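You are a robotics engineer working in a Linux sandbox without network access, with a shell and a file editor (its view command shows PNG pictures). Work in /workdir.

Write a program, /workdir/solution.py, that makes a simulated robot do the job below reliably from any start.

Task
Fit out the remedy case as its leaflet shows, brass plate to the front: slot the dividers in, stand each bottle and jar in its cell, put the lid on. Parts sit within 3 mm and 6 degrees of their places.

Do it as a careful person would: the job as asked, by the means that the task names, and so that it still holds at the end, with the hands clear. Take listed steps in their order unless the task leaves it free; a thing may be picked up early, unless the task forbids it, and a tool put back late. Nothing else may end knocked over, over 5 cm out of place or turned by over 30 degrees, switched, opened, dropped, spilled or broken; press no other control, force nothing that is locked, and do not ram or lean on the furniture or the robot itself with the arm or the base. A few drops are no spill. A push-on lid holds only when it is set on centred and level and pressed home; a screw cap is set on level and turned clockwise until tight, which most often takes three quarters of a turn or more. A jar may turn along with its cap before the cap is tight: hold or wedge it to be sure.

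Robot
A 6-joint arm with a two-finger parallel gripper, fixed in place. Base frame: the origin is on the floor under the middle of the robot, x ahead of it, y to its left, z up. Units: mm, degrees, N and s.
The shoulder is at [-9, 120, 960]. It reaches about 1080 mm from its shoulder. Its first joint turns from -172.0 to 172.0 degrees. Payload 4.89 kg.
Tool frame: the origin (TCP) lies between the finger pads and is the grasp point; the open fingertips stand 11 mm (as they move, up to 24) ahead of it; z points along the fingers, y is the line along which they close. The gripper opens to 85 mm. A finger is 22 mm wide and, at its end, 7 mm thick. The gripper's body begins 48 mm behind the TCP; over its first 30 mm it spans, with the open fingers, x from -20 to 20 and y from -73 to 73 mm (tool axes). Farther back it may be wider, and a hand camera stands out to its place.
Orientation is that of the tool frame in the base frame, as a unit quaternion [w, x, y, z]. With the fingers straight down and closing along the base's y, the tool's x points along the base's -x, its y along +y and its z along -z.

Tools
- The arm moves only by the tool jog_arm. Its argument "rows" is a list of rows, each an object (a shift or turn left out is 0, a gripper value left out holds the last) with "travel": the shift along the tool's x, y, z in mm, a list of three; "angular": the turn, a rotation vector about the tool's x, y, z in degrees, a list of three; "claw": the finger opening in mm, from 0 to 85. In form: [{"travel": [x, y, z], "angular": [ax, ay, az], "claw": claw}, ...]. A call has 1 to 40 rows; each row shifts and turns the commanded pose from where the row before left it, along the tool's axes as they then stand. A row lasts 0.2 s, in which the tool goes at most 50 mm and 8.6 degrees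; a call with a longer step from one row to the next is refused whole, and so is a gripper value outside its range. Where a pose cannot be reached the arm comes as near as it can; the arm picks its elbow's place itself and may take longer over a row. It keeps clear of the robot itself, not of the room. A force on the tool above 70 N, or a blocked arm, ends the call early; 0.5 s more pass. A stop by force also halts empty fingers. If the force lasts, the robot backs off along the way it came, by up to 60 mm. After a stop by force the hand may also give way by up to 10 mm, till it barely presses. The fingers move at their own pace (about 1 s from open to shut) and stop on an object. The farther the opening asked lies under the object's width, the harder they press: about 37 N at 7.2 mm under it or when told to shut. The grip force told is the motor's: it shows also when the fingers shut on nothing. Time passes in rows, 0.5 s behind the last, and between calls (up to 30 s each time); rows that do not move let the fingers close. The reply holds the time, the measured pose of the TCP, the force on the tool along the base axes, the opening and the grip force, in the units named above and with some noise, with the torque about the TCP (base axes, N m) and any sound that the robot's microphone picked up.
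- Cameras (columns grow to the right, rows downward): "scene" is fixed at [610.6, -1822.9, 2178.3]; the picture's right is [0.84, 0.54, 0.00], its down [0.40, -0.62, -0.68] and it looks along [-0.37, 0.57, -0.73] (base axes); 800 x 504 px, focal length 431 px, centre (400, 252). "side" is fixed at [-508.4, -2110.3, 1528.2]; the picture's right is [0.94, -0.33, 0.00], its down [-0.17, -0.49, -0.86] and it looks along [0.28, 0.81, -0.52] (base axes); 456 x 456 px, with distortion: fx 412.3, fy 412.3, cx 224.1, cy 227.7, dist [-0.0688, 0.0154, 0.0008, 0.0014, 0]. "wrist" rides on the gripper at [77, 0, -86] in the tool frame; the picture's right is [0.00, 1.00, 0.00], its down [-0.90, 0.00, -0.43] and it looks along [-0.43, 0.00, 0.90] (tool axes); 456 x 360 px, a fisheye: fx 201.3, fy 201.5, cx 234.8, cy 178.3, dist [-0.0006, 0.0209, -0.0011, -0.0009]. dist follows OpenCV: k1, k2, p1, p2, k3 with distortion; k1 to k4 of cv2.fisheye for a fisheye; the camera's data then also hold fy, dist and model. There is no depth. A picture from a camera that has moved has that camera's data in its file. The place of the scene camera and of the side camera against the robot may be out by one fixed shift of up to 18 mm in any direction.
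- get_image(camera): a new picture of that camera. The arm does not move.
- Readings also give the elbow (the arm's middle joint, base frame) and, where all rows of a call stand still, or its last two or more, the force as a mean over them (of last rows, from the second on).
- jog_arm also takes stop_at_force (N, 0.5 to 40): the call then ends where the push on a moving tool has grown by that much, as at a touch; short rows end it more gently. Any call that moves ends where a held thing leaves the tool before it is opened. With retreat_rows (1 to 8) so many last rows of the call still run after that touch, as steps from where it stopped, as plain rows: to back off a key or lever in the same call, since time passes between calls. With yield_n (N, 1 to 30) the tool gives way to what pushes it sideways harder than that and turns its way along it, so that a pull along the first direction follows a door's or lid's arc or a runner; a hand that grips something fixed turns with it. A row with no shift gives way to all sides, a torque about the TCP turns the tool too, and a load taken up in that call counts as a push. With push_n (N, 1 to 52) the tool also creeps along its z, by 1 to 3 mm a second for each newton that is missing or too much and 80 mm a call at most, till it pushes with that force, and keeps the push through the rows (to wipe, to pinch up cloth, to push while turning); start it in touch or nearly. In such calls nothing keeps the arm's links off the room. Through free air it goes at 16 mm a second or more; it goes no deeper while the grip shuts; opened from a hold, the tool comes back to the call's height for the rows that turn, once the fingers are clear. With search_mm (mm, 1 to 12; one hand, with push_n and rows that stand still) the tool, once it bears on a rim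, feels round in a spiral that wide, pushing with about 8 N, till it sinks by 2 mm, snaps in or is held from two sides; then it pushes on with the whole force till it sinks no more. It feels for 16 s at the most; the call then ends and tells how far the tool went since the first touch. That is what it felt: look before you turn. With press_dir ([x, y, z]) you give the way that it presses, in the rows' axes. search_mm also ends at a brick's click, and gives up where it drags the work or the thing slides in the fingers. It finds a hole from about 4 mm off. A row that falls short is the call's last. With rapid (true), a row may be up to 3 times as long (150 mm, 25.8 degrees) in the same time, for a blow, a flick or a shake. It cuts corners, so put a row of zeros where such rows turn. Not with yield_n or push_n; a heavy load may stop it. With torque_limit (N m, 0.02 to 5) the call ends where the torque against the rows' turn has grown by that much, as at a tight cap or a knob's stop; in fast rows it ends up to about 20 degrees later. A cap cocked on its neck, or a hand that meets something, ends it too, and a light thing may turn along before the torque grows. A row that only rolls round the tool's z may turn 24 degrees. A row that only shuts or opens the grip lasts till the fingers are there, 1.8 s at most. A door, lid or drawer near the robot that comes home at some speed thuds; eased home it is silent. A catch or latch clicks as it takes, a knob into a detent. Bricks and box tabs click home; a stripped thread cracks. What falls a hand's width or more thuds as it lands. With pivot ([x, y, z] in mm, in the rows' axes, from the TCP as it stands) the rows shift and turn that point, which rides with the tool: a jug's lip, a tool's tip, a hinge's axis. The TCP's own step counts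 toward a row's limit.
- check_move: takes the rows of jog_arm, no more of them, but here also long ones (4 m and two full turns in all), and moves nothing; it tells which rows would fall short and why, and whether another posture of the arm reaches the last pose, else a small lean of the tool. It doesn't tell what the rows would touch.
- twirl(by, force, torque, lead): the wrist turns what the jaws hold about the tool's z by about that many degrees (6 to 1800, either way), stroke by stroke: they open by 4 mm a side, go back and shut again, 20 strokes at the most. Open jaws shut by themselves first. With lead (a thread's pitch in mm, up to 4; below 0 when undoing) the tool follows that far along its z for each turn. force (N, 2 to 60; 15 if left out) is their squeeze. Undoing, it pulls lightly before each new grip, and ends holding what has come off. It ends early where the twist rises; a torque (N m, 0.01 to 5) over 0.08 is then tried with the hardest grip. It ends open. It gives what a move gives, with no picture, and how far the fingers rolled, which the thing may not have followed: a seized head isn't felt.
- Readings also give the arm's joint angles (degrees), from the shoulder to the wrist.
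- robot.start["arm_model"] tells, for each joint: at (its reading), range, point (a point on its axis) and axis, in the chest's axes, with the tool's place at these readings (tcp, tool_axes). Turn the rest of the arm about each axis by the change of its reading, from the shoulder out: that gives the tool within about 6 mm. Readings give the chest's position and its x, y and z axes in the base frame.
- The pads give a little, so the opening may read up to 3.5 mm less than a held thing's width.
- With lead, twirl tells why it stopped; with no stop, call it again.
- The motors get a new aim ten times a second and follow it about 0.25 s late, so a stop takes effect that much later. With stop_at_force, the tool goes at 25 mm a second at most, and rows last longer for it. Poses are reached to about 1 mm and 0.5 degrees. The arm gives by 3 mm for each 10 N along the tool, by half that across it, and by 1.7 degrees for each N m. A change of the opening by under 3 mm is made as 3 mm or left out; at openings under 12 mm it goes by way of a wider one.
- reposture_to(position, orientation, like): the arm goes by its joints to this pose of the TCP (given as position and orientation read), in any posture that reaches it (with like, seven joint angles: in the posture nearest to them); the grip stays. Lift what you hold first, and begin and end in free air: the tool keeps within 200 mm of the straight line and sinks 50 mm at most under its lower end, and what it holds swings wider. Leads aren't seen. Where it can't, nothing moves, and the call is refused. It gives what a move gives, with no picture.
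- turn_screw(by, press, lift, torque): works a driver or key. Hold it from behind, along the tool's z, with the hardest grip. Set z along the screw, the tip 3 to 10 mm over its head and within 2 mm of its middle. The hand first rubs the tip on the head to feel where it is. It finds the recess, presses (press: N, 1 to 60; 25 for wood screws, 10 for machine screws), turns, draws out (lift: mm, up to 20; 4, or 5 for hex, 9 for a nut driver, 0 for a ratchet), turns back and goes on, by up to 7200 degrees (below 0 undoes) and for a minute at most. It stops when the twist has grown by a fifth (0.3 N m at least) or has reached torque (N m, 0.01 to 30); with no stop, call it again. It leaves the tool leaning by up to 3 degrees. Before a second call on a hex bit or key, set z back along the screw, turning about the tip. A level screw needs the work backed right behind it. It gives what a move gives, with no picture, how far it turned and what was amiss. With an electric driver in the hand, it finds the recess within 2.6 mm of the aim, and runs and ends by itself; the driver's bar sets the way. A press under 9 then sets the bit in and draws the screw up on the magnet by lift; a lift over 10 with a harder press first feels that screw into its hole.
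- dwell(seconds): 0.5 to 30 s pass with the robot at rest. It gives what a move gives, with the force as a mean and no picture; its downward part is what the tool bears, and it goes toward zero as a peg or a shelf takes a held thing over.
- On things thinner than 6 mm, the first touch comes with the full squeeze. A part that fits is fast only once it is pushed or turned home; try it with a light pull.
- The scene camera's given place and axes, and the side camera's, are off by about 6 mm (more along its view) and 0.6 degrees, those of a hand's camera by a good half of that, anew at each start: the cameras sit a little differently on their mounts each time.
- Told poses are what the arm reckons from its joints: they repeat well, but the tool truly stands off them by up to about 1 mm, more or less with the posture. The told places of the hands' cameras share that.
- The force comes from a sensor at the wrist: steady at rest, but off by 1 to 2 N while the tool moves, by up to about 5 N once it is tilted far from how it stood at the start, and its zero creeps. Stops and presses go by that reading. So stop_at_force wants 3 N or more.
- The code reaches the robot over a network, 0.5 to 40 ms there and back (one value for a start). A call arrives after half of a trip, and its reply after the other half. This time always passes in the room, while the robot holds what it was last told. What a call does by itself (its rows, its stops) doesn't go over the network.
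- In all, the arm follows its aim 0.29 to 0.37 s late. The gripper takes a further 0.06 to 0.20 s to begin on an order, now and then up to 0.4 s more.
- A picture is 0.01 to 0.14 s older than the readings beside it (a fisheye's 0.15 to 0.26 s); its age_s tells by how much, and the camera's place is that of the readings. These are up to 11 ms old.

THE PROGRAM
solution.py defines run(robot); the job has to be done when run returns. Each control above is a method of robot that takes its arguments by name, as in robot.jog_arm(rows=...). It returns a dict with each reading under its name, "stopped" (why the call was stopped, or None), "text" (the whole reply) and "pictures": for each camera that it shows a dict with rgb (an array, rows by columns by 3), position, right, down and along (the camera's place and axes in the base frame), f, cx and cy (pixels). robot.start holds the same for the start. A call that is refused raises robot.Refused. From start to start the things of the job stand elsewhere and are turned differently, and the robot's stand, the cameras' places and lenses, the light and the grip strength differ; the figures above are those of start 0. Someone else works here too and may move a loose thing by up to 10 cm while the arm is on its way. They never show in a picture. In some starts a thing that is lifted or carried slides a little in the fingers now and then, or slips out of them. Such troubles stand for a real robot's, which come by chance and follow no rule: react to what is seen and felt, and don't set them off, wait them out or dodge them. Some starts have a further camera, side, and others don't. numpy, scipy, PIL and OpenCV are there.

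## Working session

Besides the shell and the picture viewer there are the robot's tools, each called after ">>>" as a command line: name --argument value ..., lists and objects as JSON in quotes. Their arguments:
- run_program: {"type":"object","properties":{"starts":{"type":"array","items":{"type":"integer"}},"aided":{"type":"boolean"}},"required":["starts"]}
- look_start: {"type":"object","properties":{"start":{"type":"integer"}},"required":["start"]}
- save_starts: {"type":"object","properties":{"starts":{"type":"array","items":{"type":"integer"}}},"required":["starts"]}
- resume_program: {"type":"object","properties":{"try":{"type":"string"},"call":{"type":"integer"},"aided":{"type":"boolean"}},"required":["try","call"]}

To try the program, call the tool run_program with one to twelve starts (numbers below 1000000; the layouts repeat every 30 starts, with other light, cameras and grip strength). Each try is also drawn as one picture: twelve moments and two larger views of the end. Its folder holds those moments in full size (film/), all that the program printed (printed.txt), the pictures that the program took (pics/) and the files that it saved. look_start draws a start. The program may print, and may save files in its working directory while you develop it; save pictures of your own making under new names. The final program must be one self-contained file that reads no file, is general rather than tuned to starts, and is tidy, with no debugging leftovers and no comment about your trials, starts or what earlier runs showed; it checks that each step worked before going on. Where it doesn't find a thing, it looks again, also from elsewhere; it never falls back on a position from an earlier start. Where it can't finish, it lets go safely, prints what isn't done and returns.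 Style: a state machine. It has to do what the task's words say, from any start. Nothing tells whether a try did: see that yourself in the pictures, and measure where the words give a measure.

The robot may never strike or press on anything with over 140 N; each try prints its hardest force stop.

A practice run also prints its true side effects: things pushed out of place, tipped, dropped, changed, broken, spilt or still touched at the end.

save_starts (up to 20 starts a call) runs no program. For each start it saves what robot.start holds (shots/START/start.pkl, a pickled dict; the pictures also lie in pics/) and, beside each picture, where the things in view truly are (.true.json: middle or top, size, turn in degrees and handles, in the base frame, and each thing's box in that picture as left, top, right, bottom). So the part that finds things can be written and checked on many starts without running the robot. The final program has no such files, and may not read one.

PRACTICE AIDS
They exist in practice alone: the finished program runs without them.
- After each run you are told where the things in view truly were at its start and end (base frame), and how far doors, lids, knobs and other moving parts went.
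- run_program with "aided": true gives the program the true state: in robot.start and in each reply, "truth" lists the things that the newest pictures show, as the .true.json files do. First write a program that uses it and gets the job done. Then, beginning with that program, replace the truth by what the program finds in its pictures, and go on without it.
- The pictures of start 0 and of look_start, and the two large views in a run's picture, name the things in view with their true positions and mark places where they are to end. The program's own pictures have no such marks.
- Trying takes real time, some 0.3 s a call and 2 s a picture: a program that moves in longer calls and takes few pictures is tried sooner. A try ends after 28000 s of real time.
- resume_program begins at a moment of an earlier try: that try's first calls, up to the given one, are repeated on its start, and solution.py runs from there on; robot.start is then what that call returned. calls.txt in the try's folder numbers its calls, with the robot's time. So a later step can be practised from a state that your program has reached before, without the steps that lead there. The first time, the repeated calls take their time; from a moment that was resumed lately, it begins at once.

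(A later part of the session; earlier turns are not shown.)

```bash
cd /workdir; cat src/c_vision.py
```

```text
# --------------------------------------------------------------------------------------------- vision

FINGER_CORNER = (11.0, 0.0, 26.0)           # in the tool frame; the hand hides what lies below it in a picture
BRIGHTER = np.array([1.0, 1.0, 1.0]) / 3    # how the log colour changes from a dark box to its surroundings
BLUER = np.array([-1.0, 0.0, 1.0])          # the same from pale wood to the mat
DARK = 16.0                                 # added to all colours, so that the grain in shadows counts for less
FAINT_EDGE = 0.03                           # change of log colour per pixel that counts half


class View:
    """One picture of the wrist camera, a fisheye."""

    def __init__(self, picture, tool, correction):
        self.rgb = picture['rgb'].astype(np.float32) + DARK
        self.tool = tool
        self.focal = np.array([picture['f'], picture['fy']])
        self.centre = np.array([picture['cx'], picture['cy']])
        self.distortion = np.r_[picture['dist'][3::-1], 1.0]
        self.told = frame(picture['position'])
        axes = np.transpose([picture['right'], picture['down'], picture['along']])
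        self.told[:3, :3] = Rotation.from_matrix(axes).as_matrix()
        self.pose = self.told @ nudge(correction)
        self.finger_row = self.project(carry(tool, FINGER_CORNER))[1]

    def project(self, points):
        local = (points - origin(self.pose)) @ self.pose[:3, :3]
        radius = np.hypot(local[..., 0], local[..., 1]) + 1e-9
        angle = np.arctan2(radius, local[..., 2])
        scale = angle * np.polyval(self.distortion, angle ** 2) / radius
        return local[..., :2] * scale[..., None] * self.focal + self.centre

    def shows(self, pixels, past_fingers=False):
        height, width = self.rgb.shape[:2]
        column, row = pixels[..., 0], pixels[..., 1]
        inside = (column > 3) & (column < width - 4) & (row > 3) & (row < (height if past_fingers else self.finger_row))
        return inside & (norm((pixels - self.centre) / self.focal, axis=-1) < 1.08)

    def sample(self, pixels):
        """Colours at a grid or a list of pixels."""
        grid = pixels.reshape(len(pixels), -1, 2).astype(np.float32)
        colours = cv2.remap(self.rgb, grid, None, cv2.INTER_CUBIC, borderMode=cv2.BORDER_REPLICATE)
        return np.maximum(colours, DARK).reshape(*pixels.shape[:-1], 3)

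    def colours(self, pose, points):
        """Colours at points that are given in a thing's frame."""
        return self.sample(self.project(carry(pose, points)))


@dataclass
class Edges:
    """Points on the edges of a thing, each with the edge's direction and the way out of the thing."""
    points: np.ndarray
    along: np.ndarray
    outward: np.ndarray

    def __add__(self, other):
        return Edges(np.vstack([self.points, other.points]), np.vstack([self.along, other.along]),
                     np.vstack([self.outward, other.outward]))

    def __getitem__(self, which):
        return Edges(self.points[which], self.along[which], self.outward[which])


def joined(edges):
    return sum(edges[1:], edges[0])


def line(start, end, outward, count):
    start, end = np.array(start, float), np.array(end, float)
    points = start + ((np.arange(count) + 0.5) / count)[:, None] * (end - start)
    return Edges(points, np.tile((end - start) / norm(end - start), (count, 1)), np.tile(outward, (count, 1)))


def circle(centre, radius, count):
    angle = np.arange(count) * 2 * np.pi / count
    outward = np.c_[np.cos(angle), np.sin(angle), 0 * angle]
    return Edges(centre + radius * outward, np.cross(Z, outward), outward)


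def side(half, height, outward):
    """The edge on one side of a level rectangle."""
    along = np.cross(Z, outward)
    middle = outward * np.r_[half, 0] + height * Z
    reach = along * np.r_[half, 0]
    return line(middle - reach, middle + reach, outward, 14)


def rectangle(half, height):
    return joined([side(half, height, outward) for outward in (X, Y, -X, -Y)])


def box_outline(half, height, steepest=np.inf):
    """Outline of a box, as a function of the place it is seen from; without far sides seen at too flat a slope."""
    def outline(eye):
        sides = []
        for outward in (X, Y, -X, -Y):
            beyond = abs(outward[:2]) @ half - outward @ eye
            edge = side(half, height if beyond > 0 else 0, outward)
            sides.append(edge if beyond < steepest * (eye[2] - height) else edge[:0])
        return joined(sides)
    return outline


def cylinder_outline(radius, bottom, top, eye):
    """The two rims' visible halves and the two sides of an upright cylinder."""
    upper, lower = circle(top * Z, radius, 24), circle(bottom * Z, radius, 24)
    facing = upper.outward @ eye > radius
    edges = upper[~facing] + lower[facing]
    distance = norm(eye[:2])
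    if distance > 1.5 * radius:
        for turn in np.array([-1, 1]) * np.degrees(np.arccos(radius / distance)):
            outward = carry(frame(yaw=turn), np.r_[eye[:2], 0] / distance)
            edges += line(radius * outward + bottom * Z, radius * outward + top * Z, outward, int((top - bottom) / 8))
    return edges


def edge_strength(slope, contrast):
    """Strength of a change of log colour: of any kind, or of the kind that contrast names."""
    return norm(slope, axis=-1) / np.sqrt(3) if contrast is None else np.maximum(slope @ contrast, 0)


def scan(views, edges, contrast, around, half, yaws=(0,), cell=2.0, count=1):
    """Try the level edges of a thing at every place in a window round a pose, in each of the yaws.

    Gives the best poses, each with its score between 0 and 1.
    """
    reach = np.ceil(norm(edges.points[:, :2], axis=1).max() / cell).astype(int) + 1
    inner = np.ceil(np.array(half) / cell).astype(int)
    grid = cell * np.stack(np.meshgrid(*[np.arange(-n, n + 1) for n in inner + reach], [0], indexing='ij'), -1)[:, :, 0]
    slopes, maps = {}, {}
    for height in set(edges.points[:, 2]):
        slopes[height] = []
        for view in views:
            pixels = view.project(carry(around, grid + height * Z))
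            flat = cv2.GaussianBlur(np.log(view.sample(pixels)), (0, 0), 0.8)
            slopes[height].append((np.gradient(flat, axis=0), np.gradient(flat, axis=1), view.shows(pixels)))

    def edge_map(height, direction):
        if (height, direction) not in maps:
            cos, sin = np.cos(direction * np.pi / 12), np.sin(direction * np.pi / 12)
            total, seen = 0, 0
            for down, right, shown in slopes[height]:
                across = edge_strength(cos * down + sin * right, contrast)
                strength = np.maximum(across - edge_strength(cos * right - sin * down, None), 0)
                total, seen = total + shown * np.sqrt(strength / (strength + 2 * FAINT_EDGE)), seen + shown
            maps[height, direction] = (total / np.maximum(seen, min(len(views), 1.3))).astype(np.float32) ** 2
        return maps[height, direction]

    quarters = np.rint(np.arctan2(edges.outward[:, 1], edges.outward[:, 0]) * 2 / np.pi + 0.01).astype(int) % 4
    scores = []
    for yaw in yaws:
        turn = frame(yaw=yaw)
        cells = np.rint(carry(turn, edges.points)[:, :2] / cell).astype(int) + reach
        outward = carry(turn, edges.outward)
        directions = np.rint(np.arctan2(outward[:, 1], outward[:, 0]) * 12 / np.pi).astype(int) % 24
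        sums = np.zeros((4, *(2 * inner + 1)), np.float32)
        for (i, j), height, direction, quarter in zip(cells, edges.points[:, 2], directions, quarters):
            sums[quarter] += edge_map(height, direction)[i:i + sums.shape[1], j:j + sums.shape[2]]
        scores.append(np.prod(sums / np.bincount(quarters)[:, None, None] + 0.03, axis=0) ** 0.25)
    best, best_yaw = np.max(scores, axis=0), np.argmax(scores, axis=0)
    peaks = np.argwhere(best == ndimage.maximum_filter(best, int(20 / cell) | 1))
    peaks = sorted(peaks, key=lambda peak: -best[tuple(peak)])[:count]
    return [(around @ frame(np.r_[(peak - inner) * cell, 0], yaws[best_yaw[tuple(peak)]]), best[tuple(peak)])
            for peak in peaks]


class Crossings:
    """The edges that a picture shows near a thing's outline, looked for across that outline."""
    STEP = 0.25

    def __init__(self, view, pose, outline, contrast, reach, past_fingers=False):
        edges = outline(carry(inv(pose), origin(view.pose)))
        self.expected = len(edges.points)
        edges = edges[view.shows(view.project(carry(pose, edges.points)), past_fingers)]
        self.view, self.points = view, edges.points
        self.pixels = view.project(carry(pose, edges.points))
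        along = view.project(carry(pose, edges.points + 0.1 * edges.along)) - self.pixels
        along /= norm(along, axis=1, keepdims=True)
        outward = view.project(carry(pose, edges.points + 0.1 * edges.outward)) - self.pixels
        self.normal = along[:, ::-1] * [1, -1]
        self.normal *= np.where(np.sum(self.normal * outward, 1, keepdims=True) < 0, -1, 1)
        self.offsets = np.arange(-reach, reach + self.STEP / 2, self.STEP)
        self.peaks = np.zeros((len(self.points), len(self.offsets)))
        if len(self.points):
            lines = self.pixels[:, None] + self.offsets[:, None] * self.normal[:, None]
            colours = np.mean([view.sample(lines + k * along[:, None]) for k in (-1.5, -0.5, 0.5, 1.5)], axis=0)
            slope = ndimage.gaussian_filter1d(colours, 0.6 / self.STEP, axis=1, order=1, mode='nearest') / self.STEP
            slope /= 0.75 * ndimage.maximum_filter1d(colours, 25, axis=1)
            strength = edge_strength(slope, contrast)
            is_peak = strength == ndimage.maximum_filter1d(strength, 9, axis=1)
            doubt = FAINT_EDGE
            if contrast is not None:    # a box stands on plain ground: further edges just outside speak against it
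                unrest = ndimage.maximum_filter1d(edge_strength(slope, None), 17, axis=1)
                doubt = doubt + 2 * ndimage.shift(unrest, (0, -20), order=0)
            self.peaks = is_peak * strength ** 2 / (strength ** 2 + doubt ** 2)

    def offset_at(self, pose):
        """How far, in pixels, each point moves across its edge when the thing has this pose."""
        return np.sum((self.view.project(carry(pose, self.points)) - self.pixels) * self.normal, axis=1)

    def support(self, width):
        """Peaks widened to bells, so that a point near an edge scores too."""
        bell = -0.5 * (np.arange(-3 * width, 3 * width + 1e-6, self.STEP) / width) ** 2
        return np.exp(ndimage.grey_dilation(np.log(self.peaks + 1e-6), structure=bell[None], mode='nearest'))

    def nearest(self):
        """Offset and weight of the best edge close to each point."""
        weights = self.peaks * np.exp(-0.5 * self.offsets ** 2)
        return self.offsets[weights.argmax(1)], weights.max(1)


def fit(views, poses, outline, contrast, spread, pivot=(0, 0, 0), past_fingers=False):
    """Shift and turn a thing till its outline lies on the edges in the pictures.

    poses is its pose, or one pose for each view where it rides with the hand; spread is how far
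    it may be off along and about each of its axes. Gives the correction, to be applied on the
    right of the pose, and the share of the outline that was found.
    """
    poses = np.broadcast_to(poses, (len(views), 4, 4))
    spread = np.array(spread, float)
    random = np.random.default_rng(0)

    def correction(step):
        return frame(pivot) @ nudge(step * spread) @ frame(-np.array(pivot))

    step, share = np.zeros(6), 0.0
    for reach, width, scatter in ((24, 1.5, 0.6), (6, 0.75, 0.12), (4, 0.5, 0.03)):
        found = [Crossings(view, pose @ correction(step), outline, contrast, reach, past_fingers)
                 for view, pose in zip(views, poses)]
        if sum(len(each.points) for each in found) < 0.3 * found[0].expected:
            return correction(step), 0.0
        slopes = np.stack([np.concatenate([each.offset_at(pose @ correction(step + 0.01 * axis)) / 0.01
                                           for each, pose in zip(found, poses)]) for axis in np.eye(6)])
        support = np.vstack([each.support(width) for each in found])
        rows = np.arange(len(support))
        mean, cloud = np.zeros(6), scatter * np.eye(6)
        for size in (4000, 800, 400, 400, 400, 400):
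            tries = mean + random.standard_normal((size, 6)) @ cloud
            columns = np.clip(np.rint((tries @ slopes + reach) / Crossings.STEP), 0, support.shape[1] - 1).astype(int)
            scores = support[rows, columns].mean(1) - 0.01 * np.sum((step + tries) ** 2, axis=1)
            best = tries[np.argsort(-scores)[:24]]
            mean, share = best[:6].mean(0), scores.max()
            cloud = np.linalg.cholesky(np.cov(best.T) + 1e-8 * np.eye(6)).T
        step = step + mean
    return correction(step), share
```

```bash
cd /workdir; cat src/d_things.py
```

```text
# --------------------------------------------------------------------------------------------- things

MAT_HALF, MAT_HEIGHT = (160.0, 390.0), 12.0
CASE_HALF = (49.0, 109.0)
CASE_FLOOR, CASE_SHOULDER, CASE_LIP = 10.0, 48.0, 57.0
CASE_OUTLINE = box_outline(CASE_HALF, CASE_SHOULDER, steepest=0.36)
LID_TOP, HANDLE_HEIGHT, HANDLE_RADIUS = 51.0, 81.0, 6.0

# The leaflet's plan: name, cell (x, y in the case) and colour of each bottle, then of each jar.
# The dots on the floor of the case have the same colours.
RED, BLUE, YELLOW, GREEN, WHITE = (198, 72, 62), (75, 98, 145), (210, 155, 40), (92, 125, 62), (208, 180, 158)
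VIOLET, ORANGE, PINK, AMBER, CORK = (110, 68, 120), (185, 85, 26), (200, 116, 124), (88, 52, 32), (145, 105, 75)
PLAN = (
    ('hawthorn bottle', (20, 80), RED), ('valerian bottle', (20, 40), BLUE), ('arnica bottle', (20, 0), YELLOW),
    ('thyme bottle', (20, -40), GREEN), ('yarrow bottle', (20, -80), WHITE),
    ('violet jar', (-20, 80), VIOLET), ('marigold jar', (-20, 40), ORANGE), ('sage jar', (-20, 0), GREEN),
    ('rose jar', (-20, -40), PINK), ('linden jar', (-20, -80), YELLOW),
)
DOTS = joined([circle((*cell, CASE_FLOOR), 11.0, 20) for _, cell, _ in PLAN])


@dataclass(frozen=True)
class VesselShape:
    """Shape of a bottle or jar: a body, a stopper on it, and a coloured disc on top."""
    radius: float
    foot: float
    shoulder: float
    stopper_radius: float
    neck: float
    height: float
    disc_radius: float
    label: float = None

    def outline(self, eye):
        body = cylinder_outline(self.radius, self.foot, self.shoulder, eye)
        if self.label:
            band = circle(self.label * Z, self.radius, 24)
            body += band[band.outward @ eye > 2 * self.radius]
        for height in (self.neck, self.height):
            sight = body.points + (eye - body.points) * ((height - body.points[:, 2:]) / (eye[2] - body.points[:, 2:]))
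            body = body[norm(sight[:, :2], axis=1) > self.stopper_radius + 1]
        return body + self.top_outline(eye)

    def top_outline(self, eye):
        stopper = cylinder_outline(self.stopper_radius, self.neck, self.height, eye)
        return stopper + circle(self.height * Z, self.disc_radius, 24)

    def radius_at(self, height):
        return np.interp(height, (self.shoulder, self.neck), (self.radius, self.stopper_radius))

    def side_edges(self):
        """Its edges as seen from the side of x, each with the direction from which it shows as its way out."""
        edges = [line((0, way * self.radius_at(low), low), (0, way * self.radius_at(high), high), X, count)
                 for way, (low, high, count) in product((-1, 1), ((0, self.shoulder, 7), (self.neck, self.height, 3)))]
        arcs = [(0, 1, X), (self.neck, 1, X + Z), (self.height, 1, X + Z), (0, -1, -Z), (self.height, -1, Z)]
        for height, way, facing in arcs + ([(7, 1, X), (self.label, 1, X)] if self.label else []):
            ring = circle(height * Z, self.radius_at(height), 12)
            edges.append(Edges(ring.points, ring.along, np.tile(facing, (12, 1)))[way * ring.outward[:, 0] > 0.1])
        return joined(edges)

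    def patches(self):
        """Points on and round it as seen from that side, whence each shows, and how its colour and darkness count there."""
        bands = ((13, 1, 0), (25, 1, 0), (37, 1, 0))
        bands += ((3, -0.3, 0.7), (51, -0.7, 1.5), (69, 1, 0)) if self.label else ((4, 0.5, -0.5), (51, 1, -1), (72, -1, 0))
        patches = [(self.radius_at(height) * carry(frame(yaw=yaw), X) + height * Z, X, signs)
                   for (height, *signs), yaw in product(bands, (-35, 0, 35))]
        patches += [((0, way * (self.radius_at(height) + 5), height), X + Z * (height < 50), (-1, 0))
                    for way, height in product((-1, 1), (8, 24, 40, 72))]
        patches += [((0, 0, self.height), Z, (5, 0)), ((0, 0, -14), X, (-1, 0)), ((0, 0, self.height + 12), X, (-1, 0))]
        return [np.array(each, float) for each in zip(*patches)]


BOTTLE = VesselShape(radius=15.9, foot=1.0, shoulder=47.0, stopper_radius=10.3, neck=60.0, height=78.0, disc_radius=10.3,
                     label=43.5)
JAR = VesselShape(radius=16.5, foot=1.0, shoulder=52.0, stopper_radius=11.0, neck=63.0, height=80.0, disc_radius=8.9)


def hue(colour):
    """Colour without its brightness, as two numbers."""
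    return np.log(colour) @ np.array([[1.0, -1.0, 0.0], [0.5, 0.5, -1.0]]).T


def vessel_colours(views, pose, past_fingers=False):
    """Colours seen on the top, the shoulder and the stopper's side of a vessel, as three lists."""
    patches = [[], [], []]
    for view in views:
        eye = carry(inv(pose), origin(view.pose))
        angles = np.arctan2(eye[1], eye[0]) + np.radians([-50, -25, 0, 25, 50])
        facing = np.c_[np.cos(angles), np.sin(angles), 0 * angles]
        side_on = norm(eye[:2]) > 0.25 * (eye[2] - 70)
        for patch, radius, height in list(zip(patches, (4.0, 15.0, 10.5), (79.0, 53.0, 71.0)))[:2 + side_on]:
            pixels = view.project(carry(pose, radius * facing + height * Z))
            patch.extend(view.sample(pixels)[view.shows(pixels, past_fingers)])
    return [np.reshape(patch, (-1, 3)) for patch in patches]


def hue_miss(colours, wanted):
    """How far each seen colour is from the wanted one, and how far it can be trusted. Glare and blur may only bleach it."""
    glare = colours.max(-1) > 250
    pale = np.where(glare[..., None], 0.0, hue(np.array(WHITE) + DARK))
    hues, full = hue(colours) - pale, hue(np.array(wanted) + DARK) - pale
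    depth = np.clip(np.sum(hues * full, -1) / (np.sum(full * full, -1) + 1e-6), np.where(glare, 0.1, 0.65), 1.25)
    return np.minimum(norm((hues - depth[..., None] * full) * [1.0, 0.6], axis=-1), 0.4), np.where(glare, 0.3, 1.0)


def colour_miss(seen, expected):
    """How far patches of seen colours are from the expected ones."""
    total, count = 0.0, 0.0
    for colours, wanted, weight in zip(seen, expected, (2.0, 1.0, 1.0)):
        if len(colours):
            miss, trust = hue_miss(colours, wanted)
            total, count = total + weight * np.mean(trust * miss), count + weight * np.mean(trust)
    if not (len(seen[0]) and len(seen[1])):
        return 1.0
    darker = np.log(np.median(seen[0].sum(1)) / np.median(seen[1].sum(1)))
    wanted = np.log((sum(expected[0]) + 3 * DARK) / (sum(expected[1]) + 3 * DARK))
    return total / count + 0.15 * np.clip(max(wanted - darker - 0.25, darker - wanted - 0.5), 0, 0.5)


def find_dots(view, around, half, cell=3.0):
    """Pose of the empty case by the pattern of dots on its floor, and how well the colours agree (up to 1)."""
    reach, inner = int(90 / cell), np.ceil(np.array(half) / cell).astype(int)
    grid = cell * np.stack(np.meshgrid(*[np.arange(-n, n + 1) for n in inner + reach], [0], indexing='ij'), -1)[:, :, 0]
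    pixels = view.project(carry(around, grid + CASE_FLOOR * Z))
    hues = cv2.GaussianBlur((hue(view.sample(pixels)) * view.shows(pixels)[..., None]).astype(np.float32), (0, 0), 1.0)
    spots = np.array([(*spot, 0) for _, spot, _ in PLAN] + [(x, y, 0) for x in (-20, 20) for y in (-60, -20, 20, 60)])
    pattern = hue(np.array([colour for *_, colour in PLAN]) + DARK)
    pattern = np.vstack([pattern - pattern.mean(0), np.zeros((8, 2))]).astype(np.float32)
    best = (around, -1.0)
    for yaw in range(-180, 180, 4):
        cells = np.rint(carry(frame(yaw=yaw), spots)[:, :2] / cell).astype(int) + reach
        seen = np.stack([hues[i:i + 2 * inner[0] + 1, j:j + 2 * inner[1] + 1] for i, j in cells])
        seen -= seen.mean(0)
        match = np.einsum('kijc,kc->ij', seen, pattern) / np.sqrt(np.einsum('kijc,kijc->ij', seen, seen) + 0.1)
        peak = np.unravel_index(match.argmax(), match.shape)
        if match[peak] / norm(pattern) > best[1]:
            best = (around @ frame(np.r_[(peak - inner) * cell, 0], yaw), match[peak] / norm(pattern))
    return best


def calibrate(views, poses):
    """From views of the dots, each with the pose it gave: the case's pose and the camera's correction."""
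    case, correction = poses[0], np.zeros(6)
    for _ in range(3):
        found = [Crossings(view, pose, lambda eye: DOTS, None, 4) for view, pose in zip(views, poses)]
        edges = [each.nearest() for each in found]

        def errors(unknown):
            misses = []
            for each, (offset, weight) in zip(found, edges):
                each.view.pose = each.view.told @ nudge(unknown[4:])
                misses.append((each.offset_at(case @ frame(unknown[:3], unknown[3])) - offset) * weight)
            return np.concatenate(misses + [unknown[4:] / [4, 4, 4, 0.4, 0.4, 0.4]])

        solved = least_squares(errors, np.r_[0, 0, 0, 0, correction], loss='soft_l1', f_scale=0.5)
        case, correction = case @ frame(solved.x[:3], solved.x[3]), solved.x[4:]
        poses = [case] * len(views)
    return case, correction


class Rim:
    """The look of the case's rim from above its two ends. Later pictures are laid on it to see how the case has moved."""
    CELL = 0.5
    GRID = np.moveaxis(np.mgrid[-60:60.1:CELL, -120:120.1:CELL, 52:53][..., 0], 0, -1)

    def __init__(self, views, case):
        self.pattern = self.flatten(views, case)
        beyond = np.max(abs(self.GRID[..., :2]) - CASE_HALF, axis=-1)
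        self.band = ((beyond > -9) & (beyond < 3) & (abs(self.GRID[..., 1]) > 20)).astype(np.uint8)

    def flatten(self, views, case):
        halves = []
        for view in views:
            grey = np.log(view.colours(case, self.GRID).mean(-1))
            detail = cv2.GaussianBlur(grey, (0, 0), 1.0) - cv2.GaussianBlur(grey, (0, 0), 4.0)
            halves.append(detail / np.sqrt(cv2.GaussianBlur(detail ** 2, (0, 0), 8.0) + FAINT_EDGE ** 2))
        return np.where(self.GRID[..., 1] > 0, *halves).astype(np.float32)

    def find(self, views, guess):
        """How well the rim is recognised (up to 1) and the case's pose, which must be within 2 mm of the guess."""
        try:
            match, warp = cv2.findTransformECC(self.pattern, self.flatten(views, guess), np.eye(2, 3, dtype=np.float32),
                                               cv2.MOTION_EUCLIDEAN, (3, 40, 1e-4), self.band, 3)
        except cv2.error:
            return 0.0, guess
        middle = (np.array(self.band.shape[::-1]) - 1) / 2
        y, x = (warp @ np.r_[middle, 1] - middle) * self.CELL
        return match, guess @ frame((x, y, 0), -np.degrees(np.arcsin(warp[1, 0])))


def handle_outline(eye):
    """The two sides of the lid's handle."""
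    middle = HANDLE_HEIGHT * Z
    across = np.cross(Y, eye - middle)
    across /= norm(across)
    return joined([line(middle + HANDLE_RADIUS * outward - 32 * Y, middle + HANDLE_RADIUS * outward + 32 * Y, outward, 10)
                   for outward in (across, -across)])


def lid_outline(eye):
    return box_outline(CASE_HALF, LID_TOP)(eye) + handle_outline(eye)


def handle_shows(views, lid):
    """Whether the handle's place is yellower than the lid's top beside it."""
    def yellowness(xs, height):
        colours = np.vstack([view.colours(lid, [(x, y, height) for x in xs for y in range(-30, 31, 10)]) for view in views])
        return np.median(np.log(colours[:, 1] / colours[:, 2]))
    return yellowness((-3, 0, 3), HANDLE_HEIGHT) > yellowness((-36, 36), LID_TOP) + 0.12


def find_box(views, half, height, contrast, around, window, yaws):
    """The box of this size in a window round a pose: the share of its outline that was found, and its pose."""
    found = []
    for guess, _ in scan(views, rectangle(half, height) + rectangle(half, 0), contrast, around, window, yaws, count=6):
        correction, share = fit(views, guess, box_outline(half, height), contrast, (8, 8, 0, 0, 0, 3))
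        found.append((share, guess @ correction))
    return max(found, key=first)


def find_lid(views, around, window):
    """The lid's pose in a window round a pose, or None."""
    edges = rectangle(CASE_HALF, LID_TOP) + rectangle(CASE_HALF, 0) + handle_outline(1000 * Z)
    found = [(0.4, None)]
    for guess, _ in scan(views, edges, None, around, window, range(-90, 90, 3), count=8):
        correction, share = fit(views, guess, lid_outline, None, (8, 8, 0, 0, 0, 3))
        if handle_shows(views, guess @ correction):
            found.append((share, guess @ correction))
    return max(found, key=first)[1]


PLATE_HEIGHT, PLATE_HALF_THICK = 40.0, 1.5
PLATE_MIDDLE = PLATE_HEIGHT / 2 * Z


def plate_outline(half_length):
    """Outline of a divider, which is long along its x: both top edges and, seen from beside, the two ends."""
    def outline(eye):
        corners = np.array([[-half_length, 0, PLATE_HEIGHT], [half_length, 0, PLATE_HEIGHT]])
        edges = [line(*(corners + PLATE_HALF_THICK * outward), outward, 20) for outward in (Y, -Y)]
        if abs(eye[1]) > 30:
            edges += [line(corner, corner - 24 * Z, outward, 5) for corner, outward in zip(corners, (-X, X))]
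        return joined(edges)
    return outline


def plate_tip_outline(half_length):
    """What shows of a divider in the hand: the sides of its top edge, and the end that points away from the hand."""
    def outline(eye):
        tip = np.array([-half_length, 0, 0 if eye[0] < -half_length else PLATE_HEIGHT])
        top = np.array([[-half_length, 0, PLATE_HEIGHT], [0, 0, PLATE_HEIGHT]])
        sides = [line(*(top + PLATE_HALF_THICK * outward), outward, 8) for outward in (Y, -Y)]
        return joined(sides + [line(tip - 0.1 * Y, tip + 0.1 * Y, -X - Z * (tip[2] == 0), 10)])
    return outline


def plate_sides(half_length, notches, notch_span):
    """The edges of both faces of a divider: at its bottom, its top, each of its ends and its notches."""
    def pair(start, end, outward, count):
        return joined([line((start[0], y, start[1]), (end[0], y, end[1]), outward, count)
                       for y in (-PLATE_HALF_THICK, PLATE_HALF_THICK)])

    sides = [pair((-half_length, z), (half_length, z), way * Z, 6 + int(half_length / 12))
             for z, way in ((0, -1), (PLATE_HEIGHT, 1))]
    sides += [pair((way * half_length, 0), (way * half_length, PLATE_HEIGHT), way * X, 5) for way in (-1, 1)]
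    return sides + [joined([pair(*[(x + 2 * way, z) for z in notch_span], -way * X, 1 + 4 // len(notches))
                            for x, way in product(notches, (-1, 1))])]
```

```bash
cd /workdir; cat src/e_arm.py src/f_parts.py
```

```text
# ------------------------------------------------------------------------------------------------ arm

TIP = 24.0                                   # the shut fingertips stand this far ahead of the TCP
WIDEST = 85.0                                # opening of the fingers
CAMERA = np.array([77.0, 0.0, -86.0])        # place of the wrist camera in the tool frame
HAND_CORNERS = np.array([(x, y, TIP) for x in (-11, 11) for y in (-30, 30)]
                        + [(x, y, -48) for x in (-20, 20) for y in (-73, 73)]
                        + [(105, y, -66) for y in (-25, 25)])
GIVE = 0.15                                  # of the arm across the tool, in mm for each N
HEADROOM = 104.0                             # over the mat, clear of all that stands on it till the lid is on


class Trouble(Exception):
    """A step did not work out."""


class Dropped(Trouble):
    """The held part has left the fingers."""


class Missing(Trouble):
    """A thing is not where it was expected."""


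class Stuck(Trouble):
    """A part that was let go in the case is not home."""


def tip(opening):
    """How far the fingertips stand ahead of the TCP."""
    return TIP - 13.0 * (opening / WIDEST) ** 2.6


@cache
def hand_shape(opening):
    """Points that fill the fingers, their links, the gripper's body, the wrist and the camera."""
    inner, end = opening / 2, tip(opening)
    fingers = np.vstack([lattice((-width, inner, end - start - length), (width, inner + thick, end - start), 7.0)
                         for start, length, width, thick in ((0, 20, 11, 7), (22, 12, 11, 14), (36, 7, 13, 23),
                                                             (46, 26, 18, 32))])
    rest = (((-20, -68, -78), (20, 68, -48)), ((-45, -45, -200), (45, 45, -80)), ((25, -27, -110), (107, 27, -62)))
    return np.vstack([fingers, fingers * (1, -1, 1)] + [lattice(*corners, 7.0) for corners in rest])


def drawn_back(pose, by):
    """The pose, shifted toward the robot."""
    return frame(-by * np.r_[origin(pose)[:2], 0] / norm(origin(pose)[:2])) @ pose


def at_ease(pose):
    """The tool pose at the same place with the fingers down and the camera toward the robot."""
    return hand(origin(pose), np.degrees(np.arctan2(pose[1, 3], pose[0, 3])))


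def lean(tool):
    """How far the fingers point away from straight down."""
    return np.degrees(np.arccos(np.clip(-tool[2, 2], -1, 1)))


def leant(tool, factor):
    """The tool pose with its lean scaled by a factor."""
    axis = np.cross(tool[:3, 2], Z)
    return turned(tool, (factor - 1) * lean(tool) * axis / (norm(axis) + 1e-9), origin(tool))


def twist(tool):
    return norm(difference(at_ease(tool), tool)[3:])


class Arm:
    """Moves the tool along straight lines between poses and takes pictures."""

    def __init__(self, robot):
        self.robot = robot
        self.note(robot.start)
        self.aim = self.pose                # the commanded pose, from which rows are counted
        self.correction = np.zeros(6)       # of the camera's told place, in its own axes
        self.table = 750.0
        self.headroom = HEADROOM
        self.load = np.zeros((0, 3))        # corners of the held part in the tool frame

    def note(self, reply):
        self.pose = frame(reply['position'])
        self.pose[:3, :3] = Rotation.from_quat(np.roll(reply['orientation'], -1)).as_matrix()
        self.opening = reply['opening']
        self.force = np.array(reply.get('mean force', reply['ft_force']))

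    def rows(self, way, step, turn=8.0):
        rows, start = [], self.aim
        for end in way:
            change = difference(start, end)
            count = int(np.ceil(max(norm(change[:3]) / step, norm(change[3:]) / turn) - 1e-4))
            for i in range(count):
                part = difference(nudge(change * i / count), nudge(change * (i + 1) / count))
                rows.append({'travel': part[:3].tolist(), 'angular': part[3:].tolist()})
            start = end
        return rows or [{}]

    def reaches(self, *way):
        rows = self.rows(way, 400.0, 60.0)
        return 'every row is in reach' in self.robot.check_move(rows=rows)['text']

    def move(self, *way, step=40.0, turn=8.0, touch=None, opening=None, rest=0):
        """Go through the poses, at most step mm a row. With touch, stop at that force and tell whether it came."""
        rows = self.rows(way, step, turn) + [{}] * rest
        if opening is not None:
            rows[0] = dict(rows[0], claw=opening)
        for done in range(0, len(rows), 40):
            reply = self.robot.jog_arm(rows=rows[done:done + 40], **({'stop_at_force': touch} if touch else {}))
            self.note(reply)
            stopped = reply['stopped'] or next((key for key in reply if key.startswith('out of reach')), None)
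            if stopped:
                self.aim = self.pose
                if 'left the tool' in stopped:
                    raise Dropped('the part slipped out of the fingers')
                if 'as much as was asked' in stopped:
                    return True
                raise Trouble(stopped)
        self.aim = way[-1]
        lag = difference(self.aim, self.pose)
        if not touch and (norm(lag[:3]) > 1.2 or norm(lag[3:]) > 0.7):
            self.aim = self.pose
        return False

    def settle(self, pose):
        """Take up what the arm falls short of a pose in free air."""
        for _ in range(4):
            lag = difference(pose, self.pose)
            if abs(lag[:3]).max() < 0.4 and abs(lag[3:]).max() < 0.3:
                break
            self.aim = self.aim @ nudge(0.7 * lag * (abs(lag) > 0.2))
            self.move(pose)

    def grip(self, opening):
        self.note(self.robot.jog_arm(rows=[{'claw': min(opening, WIDEST)}]))

    def ease(self, free_force):
        """Give way along the closing line till the held part no longer bears on the side of its slot."""
        for _ in range(3):
            push = (self.force - free_force) @ self.pose[:3, 1]
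            if abs(push) < 1.5:
                break
            self.move(self.aim @ frame((GIVE * push + 0.3 * np.sign(push)) * Y), rest=2)

    def keep_over(self, corners):
        self.headroom = max(HEADROOM, corners[:, 2].max() + 12 - self.table)

    def clear(self, pose):
        """The pose, raised as far as it takes to pass over everything with the hand and what it holds."""
        lowest = carry(pose, np.vstack([HAND_CORNERS, self.load]))[:, 2].min()
        return raised(pose, max(0.0, self.table + self.headroom - lowest))

    def rise(self):
        top = self.clear(self.aim)
        easier = (self.clear(drawn_back(pose, 15.0)) for pose in (top, leant(top, 0.5), halfway(top, at_ease(top))))
        self.move(next((pose for pose in (top, *easier) if self.reaches(pose)), top), step=15.0)

    def route(self, pose, *beyond):
        """A way over everything to the place above a pose, from which the further poses are in reach; or None."""
        middle = halfway(self.aim, pose)
        for via in (middle, drawn_back(middle, 110.0), drawn_back(at_ease(middle), 50.0), leant(middle, 0.0)):
            way = [self.clear(each) for each in (self.aim, halfway(self.aim, via), via, halfway(via, pose), pose)]
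            if self.reaches(*way, *beyond):
                return way
        return None

    def travel(self, pose, **options):
        way = self.route(pose)
        if way is None:
            raise Trouble('there is no way to a pose')
        self.move(*way, **options)

    def picture(self):
        return View(self.robot.get_image(camera='wrist')['pictures']['wrist'], self.pose, self.correction)

    def look(self, at, distance, yaw, tilt=0.0, roll=0.0, opening=None):
        """Picture of a point, along the fingers. Where that is out of reach, the hand leans back toward the robot."""
        outward = np.r_[at[:2], 0] / norm(at[:2])
        for lean in (0, 8, 16, 24, 32, 42):
            pose = nudge(np.r_[at, lean * np.cross(outward, Z)]) @ hand((0, 0, 0), yaw, tilt, roll)
            pose = pose @ frame(-CAMERA - distance * Z)
            way = self.route(pose)
            if way:
                self.move(*way, opening=opening, rest=1)
                return self.picture()
        raise Trouble('no viewpoint is in reach')


# ---------------------------------------------------------------------------------------------- parts

FREE_SPOTS = ((-100, 0), (-100, -40), (100, 0))     # on the mat, in the case's frame
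FLAT = frame((0, 20, 8), roll=90)                   # a divider just over such a spot


class Part:
    """A part of the job: where it is, where it belongs, and how it is seen, held and put in."""
    approach_opening = 20.0      # of the fingers round the part
    shut = 0.0                   # opening asked for to hold it
    well_in = 15.0               # this near its seat, it is guided the rest of the way
    seating_force = 5.0
    second_tries = ()            # shifts to try, one after another, where it does not go in

    def __init__(self, name, goal, half, height, width):
        self.name, self.goal, self.height, self.width = name, goal, height, width
        self.middle, self.half = height / 2 * Z, np.r_[half, height / 2]
        self.corners = block(np.eye(4), half, height)
        self.landmarks = self.corners[[0, 1, 4]]     # points that tell its poses apart
        self.core = self.middle[None]                # points deep inside it
        self.pose = None         # where it stands
        self.home = None         # where it is set down if it cannot go in as it is held
        self.left_at = None      # where it was set down, till it is held again
        self.done = False
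        self.tried = []          # poses at which it was hunted down in vain since it was last held
        self.setbacks = self.hunts = 0

    def top(self, pose):
        return carry(pose, self.height * Z)

    def blocks(self):
        """Its shape for the hand to keep clear of, from the bottom up."""
        return [self.corners]

    def show_pose(self, seat):
        """Where it is held for a last look before it goes in."""
        return seat

    def measure_held(self, view, pose):
        """How far it is off its expected pose in the fingers."""
        return np.eye(4)

    def enter(self, arm, seat, held):
        """Bring it into the mouth of its seat. Gives the seat as felt, or None if it is blocked."""
        entry = raised(seat, CASE_LIP + 6 + arm.table - origin(seat)[2]) @ inv(held)
        if arm.move(entry, step=5.0, touch=5.0):
            return None
        arm.settle(entry)
        return seat


class Divider(Part):
    second_tries = ((0, 0), (0, 0.9), (0, -0.9))
    half_length: float
    doubt: float                 # how far it may be off along its length as it goes in
    grip_choices: tuple          # place along it, tilt of the hand and lean in the slot

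    def __init__(self, name, goal, rack, slot):
        super().__init__(name, goal, (self.half_length, PLATE_HALF_THICK), PLATE_HEIGHT, 3.2)
        self.rack, self.slot = rack, slot
        self.outline = plate_outline(self.half_length)
        half = self.half * (1, 0, 1)
        self.core = self.middle + lattice((10 - half[0]) * X, (half[0] - 10) * X, 10.0)
        self.face = self.middle + lattice(1 - half, half - 1, 11.0) * (1, 0, 1)
        self.skin = np.vstack([self.middle + lattice(half * start, half * end, 5.0) for start, end in
                               ((-1, X - Z), (-1, Z - X), (X - Z, 1), (Z - X, 1))] + [self.face])

    def deep_grip(self, along, tilt):
        """The deepest grip that leaves the fingers inside one cell of the case."""
        slope, across = np.tan(np.radians(abs(tilt))), 22 * np.cos(np.radians(tilt))
        depth = min(24.0, (32 - across) / max(slope, 1e-3))
        toward_camera = 1.0 if tilt >= 0 else -1.0
        lowest_corner = (along + toward_camera * (depth * slope - across) / 2, 0, self.height - depth)
        return hand(lowest_corner, 0, tilt) @ frame((-11 * toward_camera, 0, -TIP))

    def grips(self, others):
        """Poses in its slot, which lets it lean a little, each with a grip."""
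        for along, tilt, lean in self.grip_choices:
            yield self.rack.pose @ self.slot @ frame(4 * Z, roll=lean) @ frame(-4 * Z), self.deep_grip(along, tilt)

    def enter(self, arm, seat, held):
        """Dip the near end behind the lip, bring it up to the wall, and only then lower the far end."""
        dip = 6.0
        slant = np.degrees(np.arcsin(8.0 / self.half_length))

        def tool(inward, rise, slant):
            at_lip = (inward - self.half_length, 0, CASE_LIP - CASE_FLOOR + rise)
            return seat @ frame(at_lip, pitch=-slant) @ frame((self.half_length, 0, -dip)) @ inv(held)

        entry = tool(self.doubt + 1.5, dip + 6, slant)
        if arm.move(arm.clear(entry), step=20.0) or arm.move(entry, step=5.0, touch=5.0):
            return None
        arm.settle(entry)
        if arm.move(tool(self.doubt + 1.5, 0, slant), step=1.5, touch=4.0):
            return None
        arm.move(tool(-self.doubt, 0, slant), step=0.5, touch=4.0)
        seat = seat @ frame(difference(tool(-1.0, 0, slant) @ held, arm.aim @ held)[0] * X)
        way = [tool(-1.0, 0, slant * share) for share in (0.5, 0)] + [tool(0.0, -5, 0)]
        return None if arm.move(*way, step=1.5, turn=slant / 10, touch=5.0) else seat

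    def seen_seated(self, views, seat):
        correction, share = fit(views, seat, self.outline, None, (0, 1.5, 2, 0, 1, 0), pivot=PLATE_HEIGHT * Z)
        return share > 0.4 and abs(origin(correction)[1]) < 2.0

    def press_points(self):
        return [(x, 0, self.height) for x in (20 - self.half_length, self.half_length - 20)]


class ShortDivider(Divider):
    half_length = 40.5
    notches, notch_span = (0,), (20, 40)
    doubt = 1.0
    grip_choices = ((14, 0, 0), (14, 10, 0), (14, 20, 0))

    def stances(self):
        """Lists of poses to set it down in, the most useful first: upright, flat with its top to the front, others."""
        any_yaw = range(-180, 180, 45)
        attitudes = ((np.eye(4), FREE_SPOTS, any_yaw), (FLAT, FREE_SPOTS[:2], (-45, -90, -135)), (FLAT, FREE_SPOTS, any_yaw),
                     (frame(PLATE_HEIGHT * Z, roll=180), FREE_SPOTS[:2], (-90, 90)))
        return [[frame((*spot, 0), yaw) @ attitude for spot, yaw in product(spots, yaws)] for attitude, spots, yaws in attitudes]

    def show_pose(self, seat):
        return seat @ frame(15 * X)

    def measure_held(self, view, pose):
        correction, share = fit([view], pose, plate_tip_outline(self.half_length), None, (4, 1.5, 0, 0, 0, 0))
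        return frame(origin(correction) * X) if share > 0.4 else np.eye(4)


class LongDivider(Divider):
    half_length = 100.5
    notches, notch_span = (-60, -20, 20, 60), (0, 20)
    doubt = 4.0
    grip_choices = ((0, 0, 0), (0, -20, 0), (40, -20, 0), (0, -35, 0), (40, -35, 0), (40, -45, 0), (40, -35, 6),
                    (40, -45, 6))

    def stances(self):
        """Lists of poses to set it down in, the most useful first: upright, slanting out of an end of the case, flat."""
        upright = [frame((x, y, 0), yaw) for (x, y), yaw in product(FREE_SPOTS, (-90, 90))]
        slanting = [[frame((0, 66 * end, CASE_FLOOR + 13), roll=54 * end) @ frame((20, self.half_length * end, 0), -90, roll=90)]
                    for end in (1, -1)]
        return [upright, *slanting, [stance @ FLAT for stance in upright]]


class Vessel(Part):
    approach_opening = 40.0
    shut = 10.0
    well_in = 28.0
    second_tries = ((0, 0), (2, 0), (-2, 0))

    def __init__(self, name, cell, colour):
        is_bottle = name.endswith('bottle')
        self.shape = BOTTLE if is_bottle else JAR
        self.colours = (colour, AMBER, colour) if is_bottle else (colour, colour, CORK)
        super().__init__(name, frame((*cell, CASE_FLOOR)), (17, 17), self.shape.height, 2 * self.shape.stopper_radius)
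        self.landmarks = self.core = np.outer((10, 40, 70), Z)
        self.skin = np.vstack([circle(height * Z, self.shape.radius_at(height), 16).points
                               for height in np.linspace(0, self.height, 11)])

    def blocks(self):
        shape = self.shape
        return [circle(height * Z, radius, 12).points
                for radius, height in ((shape.radius, shape.shoulder + 4), (shape.stopper_radius, shape.height))]

    def look(self, arm):
        return arm.look(self.top(self.pose @ frame((-15, 0, 0))), 150.0, heading(self.pose),
                        opening=self.approach_opening)

    def measure(self, views):
        correction, share = fit(views, self.pose, self.shape.outline, None, (6, 6, 0, 0, 0, 0), past_fingers=True)
        pose = self.pose @ correction
        colours = vessel_colours(views, pose, past_fingers=True)
        return pose if share > 0.3 and colour_miss(colours, self.colours) < 0.3 else None

    def grips(self, others):
        """By the stopper, with the fingers turned away from close neighbours."""
        def room(yaw):
            fingers = carry(self.pose @ frame(yaw=yaw), [(0, 28, 0), (0, -28, 0)])[:, :2]
            return min([28.0] + [norm(fingers - origin(other)[:2], axis=1).min() for other in others])

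        for tilt in (0, 10):
            yaw = max((0, 30, -30, 60, -60, 90), key=room)
            yield self.pose, hand((0, 0, self.height - 16), yaw, tilt) @ frame(-TIP * Z)

    def measure_held(self, view, pose):
        correction, share = fit([view], pose, self.shape.outline, None, (3, 1.5, 5, 1.5, 6, 0),
                                pivot=(0, 0, self.height - 8), past_fingers=True)
        return correction if share > 0.35 and gap(correction, np.eye(4)) > 2.0 else np.eye(4)

    def seen_seated(self, views, seat):
        correction, share = fit(views, seat, self.shape.top_outline, None, (4, 4, 6, 0, 0, 0))
        return share > 0.35 and norm(origin(correction)) < 4.5

    def press_points(self):
        return [(0, 0, self.height)]


class Lid(Part):
    approach_opening = 40.0
    well_in = 4.5
    seating_force = 10.0
    second_tries = ((0, 0), (-1.2, 0), (1.2, 0), (0, 1.2), (0, -1.2))

    def __init__(self):
        super().__init__('lid', frame(CASE_SHOULDER * Z), CASE_HALF, 87.0, 12.0)

    def blocks(self):
        return [block(np.eye(4), CASE_HALF, LID_TOP), block(np.eye(4), (HANDLE_RADIUS, 55), self.height)]

    def look(self, arm):
        return arm.look(carry(self.pose, (0, 0, LID_TOP)), 240.0, heading(self.pose) - 90, opening=self.approach_opening)

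    def measure(self, views):
        correction, share = fit(views, self.pose, lid_outline, None, (6, 6, 0, 0, 0, 3))
        pose = self.pose @ correction
        return pose if share > 0.45 and handle_shows(views, pose) else None

    def grips(self, others):
        """By the handle, a round bar, so the hand may lean toward the robot."""
        for lean in (0, 10, 20):
            yield self.pose, frame(HANDLE_HEIGHT * Z, pitch=-lean) @ hand((0, 0, 0), -90) @ frame((0, 0, 18 - TIP))

    def measure_held(self, view, pose):
        correction, share = fit([view], pose, box_outline(CASE_HALF, LID_TOP), None, (3, 5, 5, 5, 5, 3),
                                pivot=HANDLE_HEIGHT * Z)
        return correction if share > 0.55 else np.eye(4)

    def seen_seated(self, views, seat):
        correction, share = fit(views, seat, lid_outline, None, (3, 3, 5, 2, 3, 2), pivot=LID_TOP * Z)
        return share > 0.45 and norm(carry(correction, self.corners) - self.corners, axis=1).max() < 4.0

    def press_points(self):
        return [(x, y, LID_TOP) for x, y in ((-25, 85), (25, 85), (25, -85), (-25, -85))]


@dataclass(eq=False)
class Rack:
    """A wooden block with slots for dividers; usual is where it tends to stand beside the case."""
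    half: tuple
    height: float
    usual: tuple
    pose: np.ndarray = None


def all_parts():
    """The parts in the leaflet's order."""
    short_rack, long_rack = Rack((49.5, 76.0), 13.0, (36, 250, 0)), Rack((12.5, 109.0), 12.0, (128, 250, 0))
    parts = [ShortDivider(f'short divider {n + 1}', frame((0, y, CASE_FLOOR)), short_rack, frame((0, y, 3)))
             for n, y in enumerate((-60, -20, 20, 60))]
    parts.append(LongDivider('long divider', frame(CASE_FLOOR * Z, -90), long_rack, frame(3 * Z, -90)))
    return parts + [Vessel(*entry) for entry in PLAN] + [Lid()]
```

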